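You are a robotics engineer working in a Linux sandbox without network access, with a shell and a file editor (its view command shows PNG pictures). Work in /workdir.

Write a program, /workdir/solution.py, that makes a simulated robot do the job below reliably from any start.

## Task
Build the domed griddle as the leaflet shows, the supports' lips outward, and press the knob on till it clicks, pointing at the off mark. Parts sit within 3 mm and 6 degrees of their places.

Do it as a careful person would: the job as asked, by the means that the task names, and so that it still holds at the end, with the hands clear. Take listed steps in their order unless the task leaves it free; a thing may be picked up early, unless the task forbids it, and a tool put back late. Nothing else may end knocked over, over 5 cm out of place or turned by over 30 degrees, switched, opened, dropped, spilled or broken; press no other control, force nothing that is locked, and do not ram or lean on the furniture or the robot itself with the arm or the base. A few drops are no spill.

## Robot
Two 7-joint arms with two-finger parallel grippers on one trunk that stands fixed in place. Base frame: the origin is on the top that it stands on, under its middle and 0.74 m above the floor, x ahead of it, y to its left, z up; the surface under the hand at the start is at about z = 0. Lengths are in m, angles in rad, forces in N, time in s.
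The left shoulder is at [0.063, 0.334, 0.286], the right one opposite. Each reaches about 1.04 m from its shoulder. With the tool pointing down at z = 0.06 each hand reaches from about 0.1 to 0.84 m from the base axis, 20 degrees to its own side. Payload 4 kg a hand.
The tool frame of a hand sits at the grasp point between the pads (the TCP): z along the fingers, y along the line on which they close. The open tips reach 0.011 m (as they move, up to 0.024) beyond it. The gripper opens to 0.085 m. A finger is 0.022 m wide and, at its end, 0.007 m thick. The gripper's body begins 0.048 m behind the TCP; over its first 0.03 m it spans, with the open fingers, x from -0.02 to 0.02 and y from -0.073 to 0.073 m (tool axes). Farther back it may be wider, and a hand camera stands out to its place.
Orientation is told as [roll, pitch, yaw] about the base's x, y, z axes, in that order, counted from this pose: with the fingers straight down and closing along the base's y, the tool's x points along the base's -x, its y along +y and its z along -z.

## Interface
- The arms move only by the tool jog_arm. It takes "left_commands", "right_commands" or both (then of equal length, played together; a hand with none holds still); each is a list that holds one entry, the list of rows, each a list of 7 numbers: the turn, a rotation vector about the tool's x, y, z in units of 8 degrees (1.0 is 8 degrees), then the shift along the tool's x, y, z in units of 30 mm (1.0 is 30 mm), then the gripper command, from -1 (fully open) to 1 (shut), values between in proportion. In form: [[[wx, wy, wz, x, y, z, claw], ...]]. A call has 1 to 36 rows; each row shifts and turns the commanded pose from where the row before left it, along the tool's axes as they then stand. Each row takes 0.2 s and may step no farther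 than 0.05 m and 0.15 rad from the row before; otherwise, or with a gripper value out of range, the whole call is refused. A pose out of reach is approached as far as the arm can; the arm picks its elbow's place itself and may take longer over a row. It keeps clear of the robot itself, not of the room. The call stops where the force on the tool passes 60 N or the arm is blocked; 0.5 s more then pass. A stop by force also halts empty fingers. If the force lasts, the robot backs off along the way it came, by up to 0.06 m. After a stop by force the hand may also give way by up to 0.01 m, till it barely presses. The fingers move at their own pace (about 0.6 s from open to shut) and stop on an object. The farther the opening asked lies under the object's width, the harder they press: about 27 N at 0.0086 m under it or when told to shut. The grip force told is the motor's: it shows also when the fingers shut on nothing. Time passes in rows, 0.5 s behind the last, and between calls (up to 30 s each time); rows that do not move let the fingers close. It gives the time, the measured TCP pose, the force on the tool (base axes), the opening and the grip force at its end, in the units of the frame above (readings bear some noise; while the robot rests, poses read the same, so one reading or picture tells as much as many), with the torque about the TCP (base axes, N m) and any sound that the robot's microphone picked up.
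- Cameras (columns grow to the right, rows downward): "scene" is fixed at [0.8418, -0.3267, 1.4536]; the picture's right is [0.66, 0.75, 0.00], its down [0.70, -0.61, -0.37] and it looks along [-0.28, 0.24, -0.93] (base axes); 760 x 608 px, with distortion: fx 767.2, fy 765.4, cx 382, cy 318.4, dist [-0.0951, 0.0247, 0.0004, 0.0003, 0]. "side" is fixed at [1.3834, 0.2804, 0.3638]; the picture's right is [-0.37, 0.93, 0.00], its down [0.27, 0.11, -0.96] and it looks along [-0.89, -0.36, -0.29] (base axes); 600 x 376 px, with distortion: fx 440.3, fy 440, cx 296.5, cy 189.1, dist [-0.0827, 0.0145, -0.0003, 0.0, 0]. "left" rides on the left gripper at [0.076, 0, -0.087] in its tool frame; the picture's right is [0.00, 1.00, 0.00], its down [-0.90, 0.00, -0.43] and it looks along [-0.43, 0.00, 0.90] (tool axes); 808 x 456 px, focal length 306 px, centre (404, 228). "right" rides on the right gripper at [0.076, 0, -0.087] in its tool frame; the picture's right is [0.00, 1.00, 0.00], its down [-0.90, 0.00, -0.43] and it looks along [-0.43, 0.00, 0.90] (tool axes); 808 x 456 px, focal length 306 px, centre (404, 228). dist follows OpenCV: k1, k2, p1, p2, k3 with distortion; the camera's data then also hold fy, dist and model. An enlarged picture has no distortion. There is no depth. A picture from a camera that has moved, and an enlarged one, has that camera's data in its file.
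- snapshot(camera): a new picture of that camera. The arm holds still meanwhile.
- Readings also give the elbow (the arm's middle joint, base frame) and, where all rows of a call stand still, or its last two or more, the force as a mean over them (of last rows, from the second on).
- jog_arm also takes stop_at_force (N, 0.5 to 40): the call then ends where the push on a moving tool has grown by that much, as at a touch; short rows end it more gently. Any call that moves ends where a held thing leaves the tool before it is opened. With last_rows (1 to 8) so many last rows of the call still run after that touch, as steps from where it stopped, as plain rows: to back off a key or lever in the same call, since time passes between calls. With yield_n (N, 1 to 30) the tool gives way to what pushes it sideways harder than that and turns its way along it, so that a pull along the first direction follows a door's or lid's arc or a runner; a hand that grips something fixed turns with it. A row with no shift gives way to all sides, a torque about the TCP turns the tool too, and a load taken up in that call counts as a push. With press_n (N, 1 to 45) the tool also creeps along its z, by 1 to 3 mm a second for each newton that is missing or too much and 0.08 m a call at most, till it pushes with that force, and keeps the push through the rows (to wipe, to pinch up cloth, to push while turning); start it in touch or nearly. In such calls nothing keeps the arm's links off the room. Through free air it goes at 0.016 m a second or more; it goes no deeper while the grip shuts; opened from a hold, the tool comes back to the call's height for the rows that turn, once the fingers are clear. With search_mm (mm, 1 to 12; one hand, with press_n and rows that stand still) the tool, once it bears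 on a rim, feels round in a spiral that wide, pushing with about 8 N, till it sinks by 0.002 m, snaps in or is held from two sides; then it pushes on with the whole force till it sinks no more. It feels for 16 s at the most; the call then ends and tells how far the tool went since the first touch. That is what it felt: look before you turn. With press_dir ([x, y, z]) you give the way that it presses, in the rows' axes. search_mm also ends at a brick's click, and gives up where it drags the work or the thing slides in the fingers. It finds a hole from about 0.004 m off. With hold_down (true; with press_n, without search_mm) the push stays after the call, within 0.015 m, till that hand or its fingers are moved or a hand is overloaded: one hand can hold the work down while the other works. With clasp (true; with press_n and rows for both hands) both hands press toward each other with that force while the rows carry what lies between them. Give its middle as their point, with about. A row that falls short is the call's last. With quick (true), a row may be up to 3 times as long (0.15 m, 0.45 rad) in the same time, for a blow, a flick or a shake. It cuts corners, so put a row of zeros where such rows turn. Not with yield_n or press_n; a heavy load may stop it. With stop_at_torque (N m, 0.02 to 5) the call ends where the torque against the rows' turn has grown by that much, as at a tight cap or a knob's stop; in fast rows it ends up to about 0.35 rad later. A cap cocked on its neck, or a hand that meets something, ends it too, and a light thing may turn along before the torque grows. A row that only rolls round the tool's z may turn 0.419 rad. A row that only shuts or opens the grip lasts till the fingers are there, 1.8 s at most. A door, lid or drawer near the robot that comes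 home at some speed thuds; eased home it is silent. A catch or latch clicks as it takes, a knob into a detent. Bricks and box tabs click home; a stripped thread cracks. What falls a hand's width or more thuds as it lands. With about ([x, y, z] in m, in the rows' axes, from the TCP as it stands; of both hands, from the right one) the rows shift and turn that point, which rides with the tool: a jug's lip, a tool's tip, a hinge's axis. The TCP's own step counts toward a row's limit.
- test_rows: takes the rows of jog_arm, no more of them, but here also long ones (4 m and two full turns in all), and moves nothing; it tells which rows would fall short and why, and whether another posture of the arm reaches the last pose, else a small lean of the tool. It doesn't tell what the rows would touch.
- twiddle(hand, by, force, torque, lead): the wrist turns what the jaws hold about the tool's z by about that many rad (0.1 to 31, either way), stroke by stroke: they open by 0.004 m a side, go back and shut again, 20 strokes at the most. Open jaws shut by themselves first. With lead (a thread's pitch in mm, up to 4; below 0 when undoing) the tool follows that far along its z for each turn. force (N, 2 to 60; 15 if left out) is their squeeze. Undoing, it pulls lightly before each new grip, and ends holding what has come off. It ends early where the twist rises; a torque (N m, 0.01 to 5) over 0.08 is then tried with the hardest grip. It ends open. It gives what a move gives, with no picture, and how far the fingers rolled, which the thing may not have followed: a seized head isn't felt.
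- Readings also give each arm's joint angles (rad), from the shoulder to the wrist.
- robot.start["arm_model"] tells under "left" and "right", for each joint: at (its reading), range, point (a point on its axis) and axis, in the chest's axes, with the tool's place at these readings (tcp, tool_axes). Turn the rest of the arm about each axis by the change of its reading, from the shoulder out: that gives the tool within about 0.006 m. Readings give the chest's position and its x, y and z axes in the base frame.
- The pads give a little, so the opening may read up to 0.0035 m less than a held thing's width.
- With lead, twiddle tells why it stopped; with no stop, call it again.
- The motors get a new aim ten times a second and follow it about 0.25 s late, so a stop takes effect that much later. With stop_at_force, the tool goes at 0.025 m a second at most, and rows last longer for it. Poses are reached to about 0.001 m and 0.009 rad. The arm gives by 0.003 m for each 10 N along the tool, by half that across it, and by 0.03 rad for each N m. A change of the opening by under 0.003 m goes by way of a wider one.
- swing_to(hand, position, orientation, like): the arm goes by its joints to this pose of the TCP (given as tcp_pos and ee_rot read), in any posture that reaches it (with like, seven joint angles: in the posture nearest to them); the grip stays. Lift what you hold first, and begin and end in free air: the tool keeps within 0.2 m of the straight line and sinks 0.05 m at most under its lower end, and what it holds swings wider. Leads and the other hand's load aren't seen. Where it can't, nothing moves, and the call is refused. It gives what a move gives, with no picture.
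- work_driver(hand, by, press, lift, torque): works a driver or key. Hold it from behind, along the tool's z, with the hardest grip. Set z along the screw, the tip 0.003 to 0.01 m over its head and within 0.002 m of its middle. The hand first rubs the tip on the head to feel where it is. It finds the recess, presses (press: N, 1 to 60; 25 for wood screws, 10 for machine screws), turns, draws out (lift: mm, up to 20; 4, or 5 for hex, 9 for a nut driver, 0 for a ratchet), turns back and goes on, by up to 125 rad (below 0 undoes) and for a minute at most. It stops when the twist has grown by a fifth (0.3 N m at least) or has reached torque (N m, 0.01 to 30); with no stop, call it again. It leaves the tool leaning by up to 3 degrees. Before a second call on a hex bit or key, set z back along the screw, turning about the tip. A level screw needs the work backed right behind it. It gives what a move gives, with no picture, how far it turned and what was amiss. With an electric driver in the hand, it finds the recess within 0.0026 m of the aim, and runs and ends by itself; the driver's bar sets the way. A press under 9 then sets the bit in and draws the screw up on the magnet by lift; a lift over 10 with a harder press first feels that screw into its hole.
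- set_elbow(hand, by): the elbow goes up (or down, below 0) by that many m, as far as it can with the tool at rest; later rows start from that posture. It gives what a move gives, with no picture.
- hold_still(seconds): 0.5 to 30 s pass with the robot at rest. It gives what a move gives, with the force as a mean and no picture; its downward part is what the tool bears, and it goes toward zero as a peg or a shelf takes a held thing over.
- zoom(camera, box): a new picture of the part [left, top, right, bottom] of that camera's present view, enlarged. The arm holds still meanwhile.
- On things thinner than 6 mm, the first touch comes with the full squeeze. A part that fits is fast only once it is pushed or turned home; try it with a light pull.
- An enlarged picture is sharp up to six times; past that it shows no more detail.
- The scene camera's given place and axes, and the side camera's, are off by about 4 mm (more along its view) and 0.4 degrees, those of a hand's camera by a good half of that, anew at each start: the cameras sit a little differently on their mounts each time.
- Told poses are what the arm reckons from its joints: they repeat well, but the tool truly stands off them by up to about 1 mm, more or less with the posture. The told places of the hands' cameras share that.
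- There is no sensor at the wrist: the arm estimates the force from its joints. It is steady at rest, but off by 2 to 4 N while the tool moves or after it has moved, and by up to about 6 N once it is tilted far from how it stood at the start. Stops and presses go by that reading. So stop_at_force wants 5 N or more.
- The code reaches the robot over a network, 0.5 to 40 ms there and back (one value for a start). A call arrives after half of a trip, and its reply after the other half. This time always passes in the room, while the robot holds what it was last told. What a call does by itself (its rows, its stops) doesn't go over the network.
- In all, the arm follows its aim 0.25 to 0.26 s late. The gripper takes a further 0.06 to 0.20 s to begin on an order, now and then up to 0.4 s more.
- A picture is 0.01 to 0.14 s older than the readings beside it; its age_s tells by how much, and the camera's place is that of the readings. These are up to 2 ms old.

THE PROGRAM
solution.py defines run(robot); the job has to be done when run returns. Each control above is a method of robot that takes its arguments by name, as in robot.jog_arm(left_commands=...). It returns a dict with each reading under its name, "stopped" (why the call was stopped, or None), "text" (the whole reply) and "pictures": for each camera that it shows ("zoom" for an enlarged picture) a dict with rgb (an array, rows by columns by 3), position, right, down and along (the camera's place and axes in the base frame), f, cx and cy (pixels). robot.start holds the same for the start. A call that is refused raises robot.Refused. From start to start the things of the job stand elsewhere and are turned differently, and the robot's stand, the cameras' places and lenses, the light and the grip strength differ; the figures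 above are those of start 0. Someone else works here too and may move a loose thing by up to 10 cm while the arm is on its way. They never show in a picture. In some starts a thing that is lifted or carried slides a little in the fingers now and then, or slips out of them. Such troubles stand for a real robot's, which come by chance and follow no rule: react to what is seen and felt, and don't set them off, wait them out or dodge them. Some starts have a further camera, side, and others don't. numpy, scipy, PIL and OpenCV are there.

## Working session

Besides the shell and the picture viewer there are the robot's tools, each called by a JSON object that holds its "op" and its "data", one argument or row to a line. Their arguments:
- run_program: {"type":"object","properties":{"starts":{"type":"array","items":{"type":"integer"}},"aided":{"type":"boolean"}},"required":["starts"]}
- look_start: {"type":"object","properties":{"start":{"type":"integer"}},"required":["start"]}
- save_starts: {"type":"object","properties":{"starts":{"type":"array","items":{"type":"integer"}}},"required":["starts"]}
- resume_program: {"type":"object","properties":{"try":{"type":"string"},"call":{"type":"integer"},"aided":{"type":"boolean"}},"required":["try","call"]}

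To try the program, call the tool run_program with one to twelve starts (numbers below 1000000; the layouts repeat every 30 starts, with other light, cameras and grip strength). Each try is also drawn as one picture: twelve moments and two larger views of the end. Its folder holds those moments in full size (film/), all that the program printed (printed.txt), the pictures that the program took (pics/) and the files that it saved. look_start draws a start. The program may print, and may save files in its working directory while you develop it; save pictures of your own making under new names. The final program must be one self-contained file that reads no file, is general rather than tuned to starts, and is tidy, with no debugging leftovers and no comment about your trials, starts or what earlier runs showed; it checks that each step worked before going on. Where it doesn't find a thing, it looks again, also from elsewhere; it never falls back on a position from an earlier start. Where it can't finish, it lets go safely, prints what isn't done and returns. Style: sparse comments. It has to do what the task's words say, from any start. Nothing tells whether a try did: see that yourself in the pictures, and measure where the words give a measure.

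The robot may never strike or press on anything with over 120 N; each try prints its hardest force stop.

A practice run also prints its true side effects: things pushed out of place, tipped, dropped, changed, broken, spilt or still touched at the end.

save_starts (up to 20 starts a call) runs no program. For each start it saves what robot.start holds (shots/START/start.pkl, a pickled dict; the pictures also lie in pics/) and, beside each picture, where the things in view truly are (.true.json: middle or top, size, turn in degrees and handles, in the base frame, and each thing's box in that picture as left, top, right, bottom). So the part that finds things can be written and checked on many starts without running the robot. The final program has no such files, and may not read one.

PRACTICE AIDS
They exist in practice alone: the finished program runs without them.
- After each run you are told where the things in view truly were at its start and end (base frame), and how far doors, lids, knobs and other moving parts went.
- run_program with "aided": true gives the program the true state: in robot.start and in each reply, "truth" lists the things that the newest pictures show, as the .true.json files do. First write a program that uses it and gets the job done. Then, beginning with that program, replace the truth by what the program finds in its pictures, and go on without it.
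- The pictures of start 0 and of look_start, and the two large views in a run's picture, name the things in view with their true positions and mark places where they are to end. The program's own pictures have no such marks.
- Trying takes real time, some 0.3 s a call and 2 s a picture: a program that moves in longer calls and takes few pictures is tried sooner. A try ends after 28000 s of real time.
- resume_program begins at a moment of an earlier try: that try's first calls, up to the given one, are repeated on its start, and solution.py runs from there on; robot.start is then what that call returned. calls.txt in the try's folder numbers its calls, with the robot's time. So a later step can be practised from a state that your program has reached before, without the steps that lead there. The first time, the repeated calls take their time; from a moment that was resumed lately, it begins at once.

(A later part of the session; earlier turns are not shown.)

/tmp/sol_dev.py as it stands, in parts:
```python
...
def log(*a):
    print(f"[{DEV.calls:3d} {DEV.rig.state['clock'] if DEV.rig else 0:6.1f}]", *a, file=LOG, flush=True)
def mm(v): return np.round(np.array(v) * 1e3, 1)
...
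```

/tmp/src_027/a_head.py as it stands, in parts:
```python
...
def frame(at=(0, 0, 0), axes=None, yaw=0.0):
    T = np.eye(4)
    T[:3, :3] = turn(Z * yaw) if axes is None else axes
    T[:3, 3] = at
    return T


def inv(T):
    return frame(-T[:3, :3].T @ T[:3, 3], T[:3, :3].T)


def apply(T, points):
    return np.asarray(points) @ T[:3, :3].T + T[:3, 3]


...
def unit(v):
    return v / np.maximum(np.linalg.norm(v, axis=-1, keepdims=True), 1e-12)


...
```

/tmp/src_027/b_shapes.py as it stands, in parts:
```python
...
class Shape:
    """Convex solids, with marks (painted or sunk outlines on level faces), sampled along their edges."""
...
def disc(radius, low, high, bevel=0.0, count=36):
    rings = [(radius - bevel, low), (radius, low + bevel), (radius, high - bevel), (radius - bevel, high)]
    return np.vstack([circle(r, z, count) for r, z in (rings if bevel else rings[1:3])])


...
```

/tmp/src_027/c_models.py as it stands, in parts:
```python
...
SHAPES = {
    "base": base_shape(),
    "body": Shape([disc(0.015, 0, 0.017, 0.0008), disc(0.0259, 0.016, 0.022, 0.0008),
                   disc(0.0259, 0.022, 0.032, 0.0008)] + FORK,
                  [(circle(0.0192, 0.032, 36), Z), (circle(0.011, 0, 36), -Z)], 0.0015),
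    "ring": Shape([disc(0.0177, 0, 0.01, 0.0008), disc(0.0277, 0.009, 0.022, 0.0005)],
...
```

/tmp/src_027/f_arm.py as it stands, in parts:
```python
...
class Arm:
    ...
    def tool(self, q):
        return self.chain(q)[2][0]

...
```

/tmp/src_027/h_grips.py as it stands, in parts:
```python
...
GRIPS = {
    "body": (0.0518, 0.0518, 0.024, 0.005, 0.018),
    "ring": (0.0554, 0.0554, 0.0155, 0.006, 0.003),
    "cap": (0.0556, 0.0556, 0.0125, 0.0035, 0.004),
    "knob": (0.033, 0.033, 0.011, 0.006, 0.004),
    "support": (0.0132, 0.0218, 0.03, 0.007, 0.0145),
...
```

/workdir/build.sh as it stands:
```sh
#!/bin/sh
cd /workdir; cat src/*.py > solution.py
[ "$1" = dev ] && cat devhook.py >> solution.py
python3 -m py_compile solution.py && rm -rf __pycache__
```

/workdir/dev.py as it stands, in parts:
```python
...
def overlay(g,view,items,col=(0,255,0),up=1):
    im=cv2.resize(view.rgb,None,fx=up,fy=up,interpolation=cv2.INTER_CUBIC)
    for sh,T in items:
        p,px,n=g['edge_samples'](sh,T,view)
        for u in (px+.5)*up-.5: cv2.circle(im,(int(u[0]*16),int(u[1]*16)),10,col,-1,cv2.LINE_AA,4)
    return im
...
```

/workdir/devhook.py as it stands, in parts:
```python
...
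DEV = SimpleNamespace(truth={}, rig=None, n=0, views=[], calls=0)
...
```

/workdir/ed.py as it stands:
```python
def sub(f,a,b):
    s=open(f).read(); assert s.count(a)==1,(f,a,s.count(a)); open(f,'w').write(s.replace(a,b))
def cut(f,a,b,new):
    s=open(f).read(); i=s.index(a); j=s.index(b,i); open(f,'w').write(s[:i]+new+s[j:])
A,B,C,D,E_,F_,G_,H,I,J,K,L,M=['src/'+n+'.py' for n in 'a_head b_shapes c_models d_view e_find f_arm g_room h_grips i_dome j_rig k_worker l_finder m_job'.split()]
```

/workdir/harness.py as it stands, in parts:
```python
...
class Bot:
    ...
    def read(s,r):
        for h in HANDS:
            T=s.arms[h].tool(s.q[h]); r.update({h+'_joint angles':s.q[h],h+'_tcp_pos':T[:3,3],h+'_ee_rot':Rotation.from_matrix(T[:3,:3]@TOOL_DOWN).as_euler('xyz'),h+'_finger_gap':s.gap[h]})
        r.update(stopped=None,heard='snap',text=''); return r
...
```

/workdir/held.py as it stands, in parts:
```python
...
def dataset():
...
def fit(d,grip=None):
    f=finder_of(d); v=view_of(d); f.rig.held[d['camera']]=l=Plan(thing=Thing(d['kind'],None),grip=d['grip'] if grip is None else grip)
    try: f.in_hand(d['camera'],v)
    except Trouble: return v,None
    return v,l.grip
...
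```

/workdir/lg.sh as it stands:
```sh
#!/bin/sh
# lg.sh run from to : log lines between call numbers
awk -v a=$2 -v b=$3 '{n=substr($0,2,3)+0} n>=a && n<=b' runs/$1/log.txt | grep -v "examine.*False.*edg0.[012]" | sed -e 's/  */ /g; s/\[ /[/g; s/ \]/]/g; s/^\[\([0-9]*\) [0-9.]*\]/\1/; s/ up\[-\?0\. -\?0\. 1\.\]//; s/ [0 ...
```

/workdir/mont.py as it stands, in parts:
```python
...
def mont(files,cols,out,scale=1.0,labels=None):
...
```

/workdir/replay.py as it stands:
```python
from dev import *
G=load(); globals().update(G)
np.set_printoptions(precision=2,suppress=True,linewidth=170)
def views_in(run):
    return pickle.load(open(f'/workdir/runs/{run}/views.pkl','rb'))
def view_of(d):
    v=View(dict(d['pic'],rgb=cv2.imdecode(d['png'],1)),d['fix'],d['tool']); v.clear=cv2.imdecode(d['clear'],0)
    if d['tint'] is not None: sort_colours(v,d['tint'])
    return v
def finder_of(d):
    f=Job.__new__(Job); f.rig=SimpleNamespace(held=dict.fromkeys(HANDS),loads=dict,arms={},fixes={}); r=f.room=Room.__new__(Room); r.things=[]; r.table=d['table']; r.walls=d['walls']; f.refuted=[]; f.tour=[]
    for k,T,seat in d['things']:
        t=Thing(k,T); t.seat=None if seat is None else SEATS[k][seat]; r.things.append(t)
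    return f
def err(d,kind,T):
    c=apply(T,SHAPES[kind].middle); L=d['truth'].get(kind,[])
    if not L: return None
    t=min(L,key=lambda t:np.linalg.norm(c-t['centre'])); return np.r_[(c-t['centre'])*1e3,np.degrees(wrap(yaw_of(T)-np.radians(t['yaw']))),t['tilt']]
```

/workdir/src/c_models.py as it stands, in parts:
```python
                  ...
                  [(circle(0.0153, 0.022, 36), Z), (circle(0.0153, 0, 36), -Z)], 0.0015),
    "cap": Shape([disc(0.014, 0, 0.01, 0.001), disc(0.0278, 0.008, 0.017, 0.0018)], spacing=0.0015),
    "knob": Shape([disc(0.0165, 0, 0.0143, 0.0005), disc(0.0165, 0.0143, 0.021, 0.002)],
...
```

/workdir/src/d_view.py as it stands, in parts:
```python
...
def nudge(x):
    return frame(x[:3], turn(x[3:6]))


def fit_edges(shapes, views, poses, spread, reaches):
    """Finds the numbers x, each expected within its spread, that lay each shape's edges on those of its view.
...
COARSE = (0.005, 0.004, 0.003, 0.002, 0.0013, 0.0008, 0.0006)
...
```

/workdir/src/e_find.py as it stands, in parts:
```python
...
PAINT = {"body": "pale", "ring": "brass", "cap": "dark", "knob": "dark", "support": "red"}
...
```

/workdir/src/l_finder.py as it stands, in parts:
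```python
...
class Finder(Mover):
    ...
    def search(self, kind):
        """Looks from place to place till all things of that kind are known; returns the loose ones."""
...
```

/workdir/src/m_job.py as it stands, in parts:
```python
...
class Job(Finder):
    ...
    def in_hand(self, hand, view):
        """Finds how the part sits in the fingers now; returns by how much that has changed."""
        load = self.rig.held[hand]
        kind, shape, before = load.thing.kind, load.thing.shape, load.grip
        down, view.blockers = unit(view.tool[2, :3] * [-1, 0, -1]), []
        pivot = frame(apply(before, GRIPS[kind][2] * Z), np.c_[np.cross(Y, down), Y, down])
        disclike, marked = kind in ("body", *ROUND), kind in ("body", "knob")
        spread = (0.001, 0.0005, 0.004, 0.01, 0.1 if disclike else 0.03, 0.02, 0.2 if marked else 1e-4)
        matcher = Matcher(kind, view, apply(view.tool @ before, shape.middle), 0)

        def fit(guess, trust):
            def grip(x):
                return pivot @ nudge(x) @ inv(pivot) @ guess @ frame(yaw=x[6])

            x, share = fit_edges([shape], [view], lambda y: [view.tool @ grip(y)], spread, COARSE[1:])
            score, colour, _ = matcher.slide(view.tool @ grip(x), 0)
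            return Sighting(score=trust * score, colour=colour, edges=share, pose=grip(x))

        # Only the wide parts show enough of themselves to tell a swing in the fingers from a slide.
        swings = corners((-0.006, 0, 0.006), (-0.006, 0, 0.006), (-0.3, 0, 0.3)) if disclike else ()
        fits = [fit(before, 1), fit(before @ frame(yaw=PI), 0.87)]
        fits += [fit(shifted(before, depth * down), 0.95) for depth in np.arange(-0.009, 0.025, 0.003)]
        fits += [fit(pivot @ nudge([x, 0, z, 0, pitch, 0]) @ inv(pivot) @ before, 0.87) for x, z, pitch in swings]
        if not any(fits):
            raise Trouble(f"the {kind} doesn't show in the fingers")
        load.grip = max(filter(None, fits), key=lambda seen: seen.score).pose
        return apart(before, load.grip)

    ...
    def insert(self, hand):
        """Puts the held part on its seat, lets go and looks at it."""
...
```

```bash
cd /workdir && export OMP_NUM_THREADS=1 OPENBLAS_NUM_THREADS=1 && python3 - <<'E'
import glob,re,numpy as np
np.set_printoptions(precision=1,suppress=True,linewidth=150)
for pat in ('02[23]_*','02[69]_*'):
  for kind in ('body','ring','cap','support','knob'):
    R=[]
    for r in glob.glob('runs/'+pat+'/log.txt'):
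        for l in open(r):
            m=re.search(r'in_hand %s change ([\d.]+)mm.*ERR\[([^\]]*)\]'%kind,l)
            if m: R.append([float(m[1]),*map(float,m[2].split())])
    A=np.array(R); d=np.linalg.norm(A[:,1:3],axis=1); k=np.argsort(-d)[:4]
    print(pat,kind,len(A),f'xy med {np.median(d):.1f} z {np.median(A[:,3]):.1f} worst (change,xy,z)',np.c_[A[k,0],d[k],A[k,3]].tolist().__repr__()[:0],*[np.array([A[j,0],d[j],A[j,3]]) for j in k])
E
cat held.py | head -50; ls runs/029_start119/*held_cap*
```

```text
02[23]_* body 20 xy med 0.9 z 0.9 worst (change,xy,z)  [1.3 1.5 1.4] [0.7 1.5 1.1] [0.4 1.3 0.9] [1.9 1.3 2.1]
02[23]_* ring 23 xy med 1.0 z 0.0 worst (change,xy,z)  [0.7 3.9 0.4] [1.6 2.1 0.2] [ 9.9  2.1 -1.5] [ 0.1  2.  -2. ]
02[23]_* cap 20 xy med 1.0 z 0.9 worst (change,xy,z)  [2.2 2.2 1.9] [1.5 1.8 1.3] [1.  1.7 0.8] [1.8 1.4 1. ]
02[23]_* support 67 xy med 0.8 z 0.2 worst (change,xy,z)  [10.5  6.4 14.8] [6.9 6.4 5.6] [14.3  6.3 -1.7] [0.2 5.6 5.2]
02[23]_* knob 20 xy med 0.7 z 0.4 worst (change,xy,z)  [0.6 3.2 0.6] [1.9 1.6 1.2] [0.7 1.6 0.2] [1.3 1.5 0.1]
02[69]_* body 13 xy med 0.8 z 1.1 worst (change,xy,z)  [0.8 1.6 0.6] [1.3 1.6 1.5] [1.4 1.1 1.2] [1.4 1.  1.1]
02[69]_* ring 13 xy med 0.9 z 0.1 worst (change,xy,z)  [0.9 2.3 1.3] [ 0.5  1.  -0.8] [0.6 1.  0.4] [0.5 1.  1.3]
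02[69]_* cap 13 xy med 0.9 z 1.2 worst (change,xy,z)  [3.  2.3 2.9] [2.  1.8 2.4] [1.9 1.2 2.5] [1.  1.1 1.1]
02[69]_* support 42 xy med 0.6 z -0.1 worst (change,xy,z)  [ 1.3  2.6 -0.5] [0.3 1.7 0.1] [ 2.1  1.6 -1.5] [1.9 1.3 1.4]
02[69]_* knob 13 xy med 0.6 z 0.5 worst (change,xy,z)  [1.2 1.5 0.9] [1.2 1.  0.8] [0.4 1.  1. ] [0.9 0.8 1.2]
from replay import *
import os
def dataset():
    if os.path.exists('/tmp/held.pkl'): return pickle.load(open('/tmp/held.pkl','rb'))
    D=[]
    for f in sorted(glob.glob('/workdir/runs/*/views.pkl')):
        run=f.split('/')[-2]
        if run<'016': continue
        V=views_in(run)
        for i,d in enumerate(V):
            if not d['wide'] and d['camera'] in d['held'] and d['tint'] is not None and d['held'][d['camera']][0] in PAINT:
                d['run']=run; d['kind'],d['grip']=d['held'][d['camera']]; d['snap']=V[i-1]; D.append(d)
    pickle.dump(D,open('/tmp/held.pkl','wb')); return D
def fit(d,grip=None):
    f=finder_of(d); v=view_of(d); f.rig.held[d['camera']]=l=Plan(thing=Thing(d['kind'],None),grip=d['grip'] if grip is None else grip)
    try: f.in_hand(d['camera'],v)
    except Trouble: return v,None
    return v,l.grip
if __name__=='__main__':
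    D=dataset(); print(len(D),np.unique([d['kind'] for d in D],return_counts=True))
    ims=[];lab=[]
    for d in D:
        if (d['run'],d['call']) in [('022_start6',138),('023_start61',130),('021_start20',172),('018_start24',645),('023_start61',136),('021_start20',148)]:
            v,g=fit(d); sh=SHAPES[d['kind']]; v.blockers=[]
            print(d['run'],d['call'],err(d,d['kind'],v.tool@d['grip']),err(d,d['kind'],v.tool@g),apart(g,d['grip']))
            ims+=[overlay(G,v,[(sh,v.tool@d['grip'])])[:,200:600],overlay(G,v,[(sh,v.tool@g)],(255,255,0))[:,200:600]]; lab+=[f"{d['run']} {d['call']} before",'after']
    mont(ims,4,'/tmp/m.png',1,lab)
runs/029_start119/f072_018_held_cap.jpg
```

```bash
cd /workdir && python3 -c "
from PIL import Image; import glob
Image.open(glob.glob('runs/029_start119/*held_cap*')[0]).save('/tmp/m.png')"; ./lg.sh 029_start119 62 76 150 | grep -v "swing\|route"
```

```text
62 examine cap True col0.85 edg0.57 [-5.1 -124.8 0.] yaw-0.4 ERR[-0.1 0.2 -0.5] dyaw-29.4 tilt0
63 . jog_a 1 l[-5.5 -124.6 114.9] F[-1.1 0.6 0.6] g0.0692 
64 . jog_a 19 stop_=7 l[-4.7 -124.3 29.8] F[-0.5 0.3 2.1] g0.0692 
65 . jog_a 1 l[-4.6 -124.3 29.8] F[-0.6 0.3 2.2] g0.056 
66 . jog_a 7 l[-4.8 -124.3 115.6] F[-0.3 0.6 -0.9] g0.056 
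69 measure_base [407.2 -9.5 -0.1] yaw-178.0 ERR[0.2 -0.5 2.4] dyaw0.0 tilt0 share0.86
70 . jog_a 3 l[407.4 -31.2 111.7] F[-0.6 0.1 -0.3] g0.056 
72 in_hand cap change 3.0mm 1.1deg ERR[-1.4 1.8 2.9] dyaw-29.7 tilt1
72 measure_base [407.3 -9.9 0.1] yaw-177.9 ERR[0.3 -0.8 2.6] dyaw0.1 tilt0 share0.87
73 . jog_a 4 l[407.7 -32.1 101.1] F[-0.3 0.1 -1.] g0.056 
74 . jog_a 3 l[407.3 -31.7 101.5] F[0. 0.1 -1.3] g0.056 
75 . jog_a 3 l[407.7 -32.3 101.8] F[-0.1 0.2 -0.9] g0.056 
75 settle [-0.1 -0.3 -0.] [0. -0.12 -0.16]
76 . jog_a 11 stop_=7 l[407.8 -31.9 92.8] F[-0.8 -0.3 0.5] g0.056 STOP in row 8 (left hand): touch 
76 lower True [-0. 0.1 3.]
```

View /tmp/m.png

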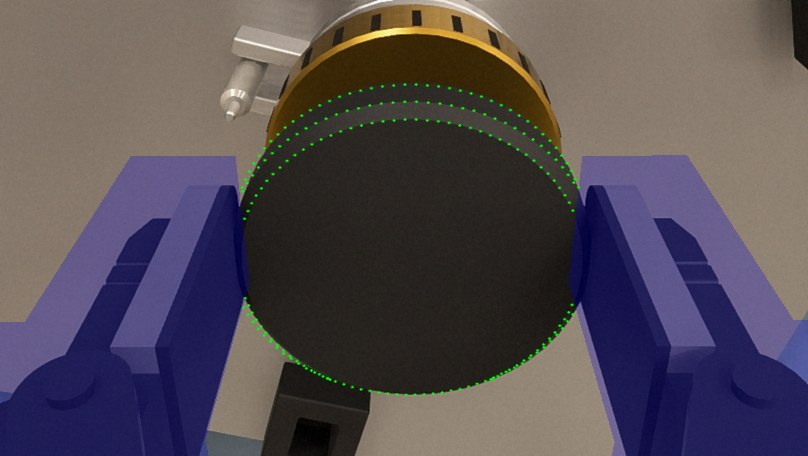

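```bash
cd /workdir && export OMP_NUM_THREADS=1 OPENBLAS_NUM_THREADS=1 && rm -f /tmp/held.pkl && cat > /tmp/hb.py <<'E'
import sys; sys.path.insert(0,'/workdir')
from held import *
from multiprocessing import Pool
D=dataset(); print({k:t[0]['size'] for k,t in D[-1]['truth'].items() if k in PAINT})
def one_fit(d,shape,dz):
    kind=d['kind']; v=view_of(d); before=d['grip']; down=unit(v.tool[2,:3]*[-1,0,-1])
    pivot=frame(apply(before,GRIPS[kind][2]*Z),np.c_[np.cross(Y,down),Y,down])
    spread=(0.001,0.0005,dz,0.01,0.1,0.02,0.2 if kind=='body' else 1e-4)
    grip=lambda x: pivot@nudge(x)@inv(pivot)@before@frame(yaw=x[6])
    x,share=fit_edges([shape],[v],lambda y:[v.tool@grip(y)],spread,COARSE[1:])
    T=v.tool@grip(x); e=err(d,kind,T)[:3]; los=unit((v.eye-apply(T,shape.middle))*[1,1,0])
    return np.r_[e@los,e[2],np.linalg.norm(e[:2]),share,np.degrees(x[4])]
def cap(r,b=0.0018,low=0.008,top=0.017): return Shape([disc(0.014,0,0.01,0.001),disc(r,low,top,b)],spacing=0.0015)
VAR=[('cap',n,s,dz) for n,s in (('r278',cap(0.0278)),('r280',cap(0.028)),('r282',cap(0.0282)),('r280b15',cap(0.028,0.0015)),('r280b20',cap(0.028,0.002)),('r280low7',cap(0.028,0.002,0.007))) for dz in (0.004,0.001)]+[(k,'',SHAPES[k],dz) for k in ('ring','body') for dz in (0.004,0.001)]
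def job(a):
    kind,n,s,dz=a; S=[d for d in D if d['kind']==kind and d['run']>='020' and err(d,kind,d['tool']@d['grip']) is not None and np.linalg.norm(err(d,kind,d['tool']@d['grip'])[:3])<2.5]
    A=np.array([one_fit(d,s,dz) for d in S]); P=np.array([np.linalg.norm(err(d,kind,d['tool']@d['grip'])[:2]) for d in S])
    return f'{kind} {n} dz{dz} n{len(A)} toward {A[:,0].mean():.2f}+-{A[:,0].std():.2f} z {A[:,1].mean():.2f}+-{A[:,1].std():.2f} xy rms {np.sqrt((A[:,2]**2).mean()):.2f} max {A[:,2].max():.1f} share {A[:,3].mean():.3f} pitch {A[:,4].mean():.1f} | prior {np.sqrt((P**2).mean()):.2f}'
print('\n'.join(Pool(2).map(job,VAR)))
E
time python3 /tmp/hb.py
```

```text
{'body': [0.066, 0.052, 0.032], 'ring': [0.056, 0.056, 0.022], 'cap': [0.056, 0.056, 0.017], 'support': [0.022, 0.014, 0.052], 'knob': [0.033, 0.033, 0.021]}Traceback (most recent call last):
  File "/tmp/hb.py", line 19, in <module>
    print('\n'.join(Pool(2).map(job,VAR)))
                    ~~~~~~~~~~~^^^^^^^^^
    return self._map_async(func, iterable, mapstar, chunksize).get()
           ~~~~~~~~~~~~~~~~~~~~~~~~~~~~~~~~~~~~~~~~~~~~~~~~~~~~~~~^^
    raise self._value
    put(task)
    ~~~^^^^^^
    self._send_bytes(_ForkingPickler.dumps(obj))
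                     ~~~~~~~~~~~~~~~~~~~~~^^^^^
    cls(buf, protocol).dump(obj)
    ~~~~~~~~~~~~~~~~~~~~~~~^^^^^
_pickle.PicklingError: Can't pickle <class 'Shape'>: attribute lookup Shape on builtins failed

real	0m5.549s
user	0m2.266s
sys	0m2.444s
```

```bash
cd /workdir && export OMP_NUM_THREADS=1 OPENBLAS_NUM_THREADS=1 && sed -i 's/kind,n,s,dz=a;/kind,n,s,dz=VAR[a];/; s/map(job,VAR)/map(job,range(len(VAR)))/' /tmp/hb.py && time python3 /tmp/hb.py | tail -n +2
```

```text
cap r278 dz0.004 n54 toward 0.68+-0.62 z 1.01+-0.84 xy rms 1.01 max 2.2 share 0.763 pitch -0.5 | prior 1.01
cap r278 dz0.001 n54 toward 0.41+-0.57 z 0.67+-0.63 xy rms 0.82 max 1.9 share 0.718 pitch -1.0 | prior 1.01
cap r280 dz0.004 n54 toward 0.59+-0.58 z 0.86+-0.68 xy rms 0.95 max 2.2 share 0.786 pitch -0.2 | prior 1.01
cap r280 dz0.001 n54 toward 0.38+-0.57 z 0.63+-0.60 xy rms 0.81 max 1.9 share 0.756 pitch -0.5 | prior 1.01
cap r282 dz0.004 n54 toward 0.50+-0.62 z 0.73+-0.72 xy rms 0.92 max 2.3 share 0.796 pitch 0.3 | prior 1.01
cap r282 dz0.001 n54 toward 0.34+-0.57 z 0.55+-0.58 xy rms 0.81 max 1.9 share 0.780 pitch -0.1 | prior 1.01
cap r280b15 dz0.004 n54 toward 0.60+-0.61 z 0.63+-0.76 xy rms 0.97 max 2.3 share 0.763 pitch -0.0 | prior 1.01
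cap r280b15 dz0.001 n54 toward 0.48+-0.56 z 0.49+-0.62 xy rms 0.86 max 2.0 share 0.736 pitch -0.5 | prior 1.01
cap r280b20 dz0.004 n54 toward 0.58+-0.62 z 0.93+-0.80 xy rms 0.95 max 2.3 share 0.771 pitch -0.5 | prior 1.01
cap r280b20 dz0.001 n54 toward 0.34+-0.56 z 0.64+-0.60 xy rms 0.78 max 1.8 share 0.741 pitch -0.9 | prior 1.01
cap r280low7 dz0.004 n54 toward 0.59+-0.57 z 0.89+-0.63 xy rms 0.93 max 2.3 share 0.839 pitch -0.6 | prior 1.01
cap r280low7 dz0.001 n54 toward 0.39+-0.54 z 0.63+-0.56 xy rms 0.80 max 1.8 share 0.815 pitch -1.0 | prior 1.01
ring  dz0.004 n55 toward 0.38+-0.85 z 0.21+-0.70 xy rms 1.04 max 2.3 share 0.815 pitch -1.0 | prior 1.01
ring  dz0.001 n55 toward 0.40+-0.85 z 0.25+-0.56 xy rms 1.04 max 2.3 share 0.803 pitch -0.9 | prior 1.01
body  dz0.004 n54 toward 0.54+-0.61 z 1.09+-0.41 xy rms 1.02 max 1.9 share 0.841 pitch 0.1 | prior 1.05
body  dz0.001 n54 toward 0.39+-0.63 z 0.89+-0.37 xy rms 0.95 max 1.7 share 0.832 pitch -0.1 | prior 1.05
real	0m51.880s
user	1m34.394s
sys	0m4.472s
```

```bash
cd /workdir && export OMP_NUM_THREADS=1 OPENBLAS_NUM_THREADS=1 && python3 - <<'E'
s=open('/tmp/hb.py').read(); a=s.index('VAR=['); b=s.index('def job')
open('/tmp/hb2.py','w').write(s[:a]+"VAR=[('cap',str(p),cap(*p),0.0015) for p in [(0.028,0.002,0.007),(0.028,0.0018,0.007),(0.028,0.002,0.0065),(0.028,0.002,0.0075),(0.028,0.0016,0.0074),(0.028,0.0018,0.0074),(0.028,0.0018,0.007,0.0172),(0.028,0.002,0.0072,0.0174),(0.028,0.0018,0.0068,0.0168),(0.0279,0.0018,0.007)]]\n"+s[b:])
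E
python3 /tmp/hb2.py | tail -n +2 | cut -c1-150
```

```text
cap (0.028, 0.002, 0.007) dz0.0015 n54 toward 0.47+-0.52 z 0.74+-0.51 xy rms 0.83 max 2.0 share 0.833 pitch -0.7 | prior 1.01
cap (0.028, 0.0018, 0.007) dz0.0015 n54 toward 0.49+-0.52 z 0.70+-0.50 xy rms 0.85 max 2.0 share 0.836 pitch -0.4 | prior 1.01
cap (0.028, 0.002, 0.0065) dz0.0015 n54 toward 0.34+-0.54 z 0.72+-0.50 xy rms 0.77 max 1.9 share 0.830 pitch -0.7 | prior 1.01
cap (0.028, 0.002, 0.0075) dz0.0015 n54 toward 0.50+-0.53 z 0.76+-0.56 xy rms 0.85 max 2.0 share 0.802 pitch -0.8 | prior 1.01
cap (0.028, 0.0016, 0.0074) dz0.0015 n54 toward 0.48+-0.54 z 0.60+-0.54 xy rms 0.85 max 2.1 share 0.837 pitch -0.3 | prior 1.01
cap (0.028, 0.0018, 0.0074) dz0.0015 n54 toward 0.52+-0.52 z 0.74+-0.50 xy rms 0.86 max 2.0 share 0.841 pitch -0.3 | prior 1.01
cap (0.028, 0.0018, 0.007, 0.0172) dz0.0015 n54 toward 0.45+-0.53 z 0.54+-0.47 xy rms 0.82 max 2.1 share 0.846 pitch -0.3 | prior 1.01
cap (0.028, 0.002, 0.0072, 0.0174) dz0.0015 n54 toward 0.51+-0.54 z 0.49+-0.52 xy rms 0.86 max 2.1 share 0.834 pitch -0.7 | prior 1.01
cap (0.028, 0.0018, 0.0068, 0.0168) dz0.0015 n54 toward 0.45+-0.52 z 0.83+-0.51 xy rms 0.83 max 2.0 share 0.839 pitch -0.4 | prior 1.01
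cap (0.0279, 0.0018, 0.007) dz0.0015 n54 toward 0.58+-0.51 z 0.82+-0.51 xy rms 0.89 max 2.0 share 0.840 pitch -0.5 | prior 1.01
```

```bash
cd /workdir && export OMP_NUM_THREADS=1 OPENBLAS_NUM_THREADS=1 && cat > /tmp/hb3.py <<'E'
import sys; sys.path.insert(0,'/workdir')
from held import *
from multiprocessing import Pool
D=[d for d in dataset() if d['kind'] in ('body','ring','cap') and err(d,d['kind'],d['tool']@d['grip']) is not None]
e0=lambda d: np.linalg.norm(err(d,d['kind'],d['tool']@d['grip'])[:3])
D=[d for k,d in enumerate(D) if e0(d)>2.5 or d['run']>='022']
def job(k):
    d=D[k]; v,g=fit(d)
    return np.full(3,99.) if g is None else err(d,d['kind'],v.tool@g)[:3]
A=np.array(Pool(2).map(job,range(len(D)))); P=np.array([e0(d) for d in D]); K=np.array([d['kind'] for d in D])
for kind in ('body','ring','cap'):
    a=A[(K==kind)&(P<=2.5)]; xy=np.linalg.norm(a[:,:2],axis=1); print(kind,len(a),f'xy rms {np.sqrt((xy**2).mean()):.2f} max {xy.max():.1f} z {a[:,2].mean():.1f} max {np.abs(a[:,2]).max():.1f}', '| slid (prior,xy,z)',*[f'{p:.0f}/{np.linalg.norm(e[:2]):.1f}/{e[2]:.1f}' for p,e in zip(P[(K==kind)&(P>2.5)],A[(K==kind)&(P>2.5)])])
E
python3 /tmp/hb3.py; python3 - <<'E'
from ed import *
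sub(C,"disc(0.0278, 0.008, 0.017, 0.0018)","disc(0.028, 0.007, 0.017, 0.0018)")
sub(M,"spread = (0.001, 0.0005, 0.004, 0.01, 0.1 if disclike else 0.03, 0.02, 0.2 if marked else 1e-4)","sag, pitch = (0.0015, 0.1) if disclike else (0.004, 0.03)\n        spread = (0.001, 0.0005, sag, 0.01, pitch, 0.02, 0.2 if marked else 1e-4)")
sub(M,"nudge([x, 0, z, 0, pitch, 0]) @ inv(pivot) @ before, 0.87) for x, z, pitch in swings]","nudge([x, 0, z, 0, swing, 0]) @ inv(pivot) @ before, 0.87) for x, z, swing in swings]")
E
echo new; python3 /tmp/hb3.py
```

```text
body 37 xy rms 0.97 max 1.6 z 1.1 max 2.1 | slid (prior,xy,z) 4/4.0/-3.5 4/2.2/-2.2 4/1.2/-1.5 3/1.1/0.7 3/1.2/-0.7 3/2.4/1.1 3/1.1/1.2
ring 39 xy rms 1.05 max 2.3 z 0.1 max 1.3 | slid (prior,xy,z) 3/2.9/-0.6 4/2.8/-0.0 3/2.6/0.5 7/0.8/0.6 4/4.0/0.4 5/2.1/-1.5 3/1.9/-2.0 3/2.2/0.2
cap 39 xy rms 1.02 max 2.3 z 1.0 max 2.9 | slid (prior,xy,z) 4/0.3/1.0 5/2.2/1.9
new
body 37 xy rms 0.94 max 1.6 z 1.0 max 1.9 | slid (prior,xy,z) 4/3.4/-2.7 4/2.4/-2.2 4/2.1/-1.9 3/1.0/0.6 3/0.7/0.3 3/2.4/0.9 3/1.1/1.2
ring 39 xy rms 1.05 max 2.3 z 0.1 max 1.3 | slid (prior,xy,z) 3/3.0/-0.5 4/2.8/-0.1 3/2.6/0.5 7/1.0/0.9 4/3.9/0.4 5/2.0/-1.1 3/1.9/-2.0 3/2.2/0.2
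cap 39 xy rms 0.89 max 2.1 z 0.8 max 2.8 | slid (prior,xy,z) 4/0.4/0.6 5/1.6/1.1
```

```bash
cd /workdir && export OMP_NUM_THREADS=1 OPENBLAS_NUM_THREADS=1 && cat > /tmp/hb4.py <<'E'
import sys; sys.path.insert(0,'/workdir')
from held import *
ims=[];lab=[]
for d in dataset():
    k=d['kind']
    if k not in('ring','cap') or err(d,k,d['tool']@d['grip']) is None: continue
    e=err(d,k,d['tool']@d['grip'])
    if k=='ring' and np.linalg.norm(e[:2])>2.5 and np.linalg.norm(e[:3])<6 or (d['run'],d['call'])==('029_start119',72):
        v,g=fit(d); e1=err(d,k,v.tool@g); R=v.tool[:3,:3]
        print(d['run'],d['call'],k,'prior',e[:3]@R,'fit',e1[:3]@R,'tilt',e[4],'lean',np.degrees(np.arccos(-R[2,2])).round(),'fix',d['fix'][:3,3]*1e3)
        v.blockers=[]; ims.append(overlay(G,v,[(SHAPES[k],v.tool@g)])[:,170:640]); lab.append(f"{d['run']} {d['call']}")
mont(ims,4,'/tmp/m.png',0.8,lab)
E
python3 /tmp/hb4.py
```

```text
017_start5 53 ring prior [ 2.48  0.   -1.31] fit [ 2.85  0.01 -1.  ] tilt 0.0 lean 30.0 fix [-0.98  0.48 -3.56]
017_start5 60 ring prior [ 3.16  0.32 -1.64] fit [ 2.42  0.43 -1.32] tilt 8.0 lean 30.0 fix [-0.98  0.48 -3.56]
022_start5 52 ring prior [ 3.7   0.43 -1.9 ] fit [ 3.16  0.31 -2.26] tilt 0.0 lean 30.0 fix [-1.14  1.16 -3.56]
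022_start5 60 ring prior [ 4.2   0.39 -2.64] fit [-1.13  0.35  1.88] tilt 12.0 lean 30.0 fix [-1.14  1.16 -3.56]
023_start69 62 ring prior [ 1.69  1.16 -1.55] fit [ 1.64  0.8  -1.22] tilt 8.0 lean 30.0 fix [-0.23  0.32 -3.69]
029_start119 72 cap prior [ 2.21 -1.03  0.02] fit [ 1.92 -0.98 -2.82] tilt 1.0 lean 0.0 fix [-0.48 -0.12  2.26]
```

View /tmp/m.png

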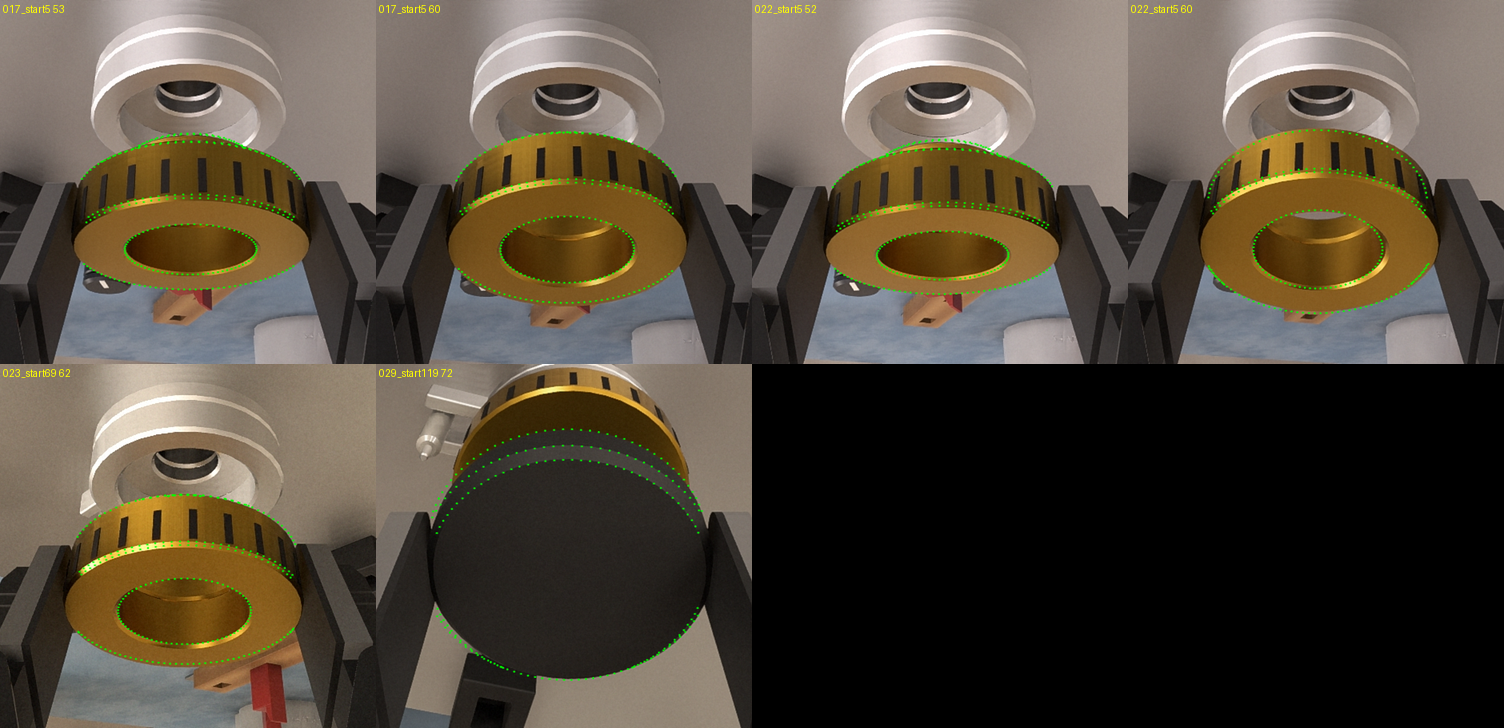

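```bash
cd /workdir && ./build.sh && awk 'length>120' solution.py; diff /tmp/sol_027.py solution.py | grep '^>' | cut -c1-125 | tail -24; grep -c "DEV\|truth" solution.py; cp solution.py /tmp/sol_030.py
```

```text
>         def both(x):
>             return base.pose @ frame((*x[:2], 0), yaw=x[2]), dome.pose @ nudge(x[3:9])
> 
>         def poses(x):
>             errors = [view.pose @ nudge(y) @ inv(view.pose) for view, y in zip(views, x[9:].reshape(-1, 6))]
>             return [error @ T for T in both(x) for error in errors]
> 
>         shapes, sights = zip(*[(t.shape, copy.copy(view)) for t in (base, dome) for view in self.behind(views, t)])
>         spread = (0.004, 0.004, 0.03, *HELD, *CAMERA_PLAY * len(views))
>         T, dome.pose = both(fit_edges(shapes, sights, poses, spread, FINE)[0])
>         self.move_base(T)
>         return share > 0.3
> 
>         sag, pitch = (0.0015, 0.1) if disclike else (0.004, 0.03)
>         spread = (0.001, 0.0005, sag, 0.01, pitch, 0.02, 0.2 if marked else 1e-4)
>             x, share = fit_edges([shape], [view], lambda y: [view.tool @ grip(y)], spread, COARSE[1:])
>         fits += [fit(pivot @ nudge([x, 0, z, 0, swing, 0]) @ inv(pivot) @ before, 0.87) for x, z, swing in swings]
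>             dome.pose = rig.tool("left") @ rig.held["left"].grip
>             if not self.measure_over_base(dome, [rig.snapshot(hand) for hand in HANDS]):
>             # The hands keep the dome level better than the cameras can tell a slight tilt.
>             if dome.pose[2, 2] > np.cos(0.035):
>                 dome.pose = frame(dome.middle - dome.shape.middle, yaw=yaw_of(dome.pose))
>                 rig.held[hand].grip = inv(rig.aims[hand]) @ dome.pose
>         if self.measure_over_base(dome, views) and fills(dome, base.pose @ SEATS["dome"][0]):
0
```

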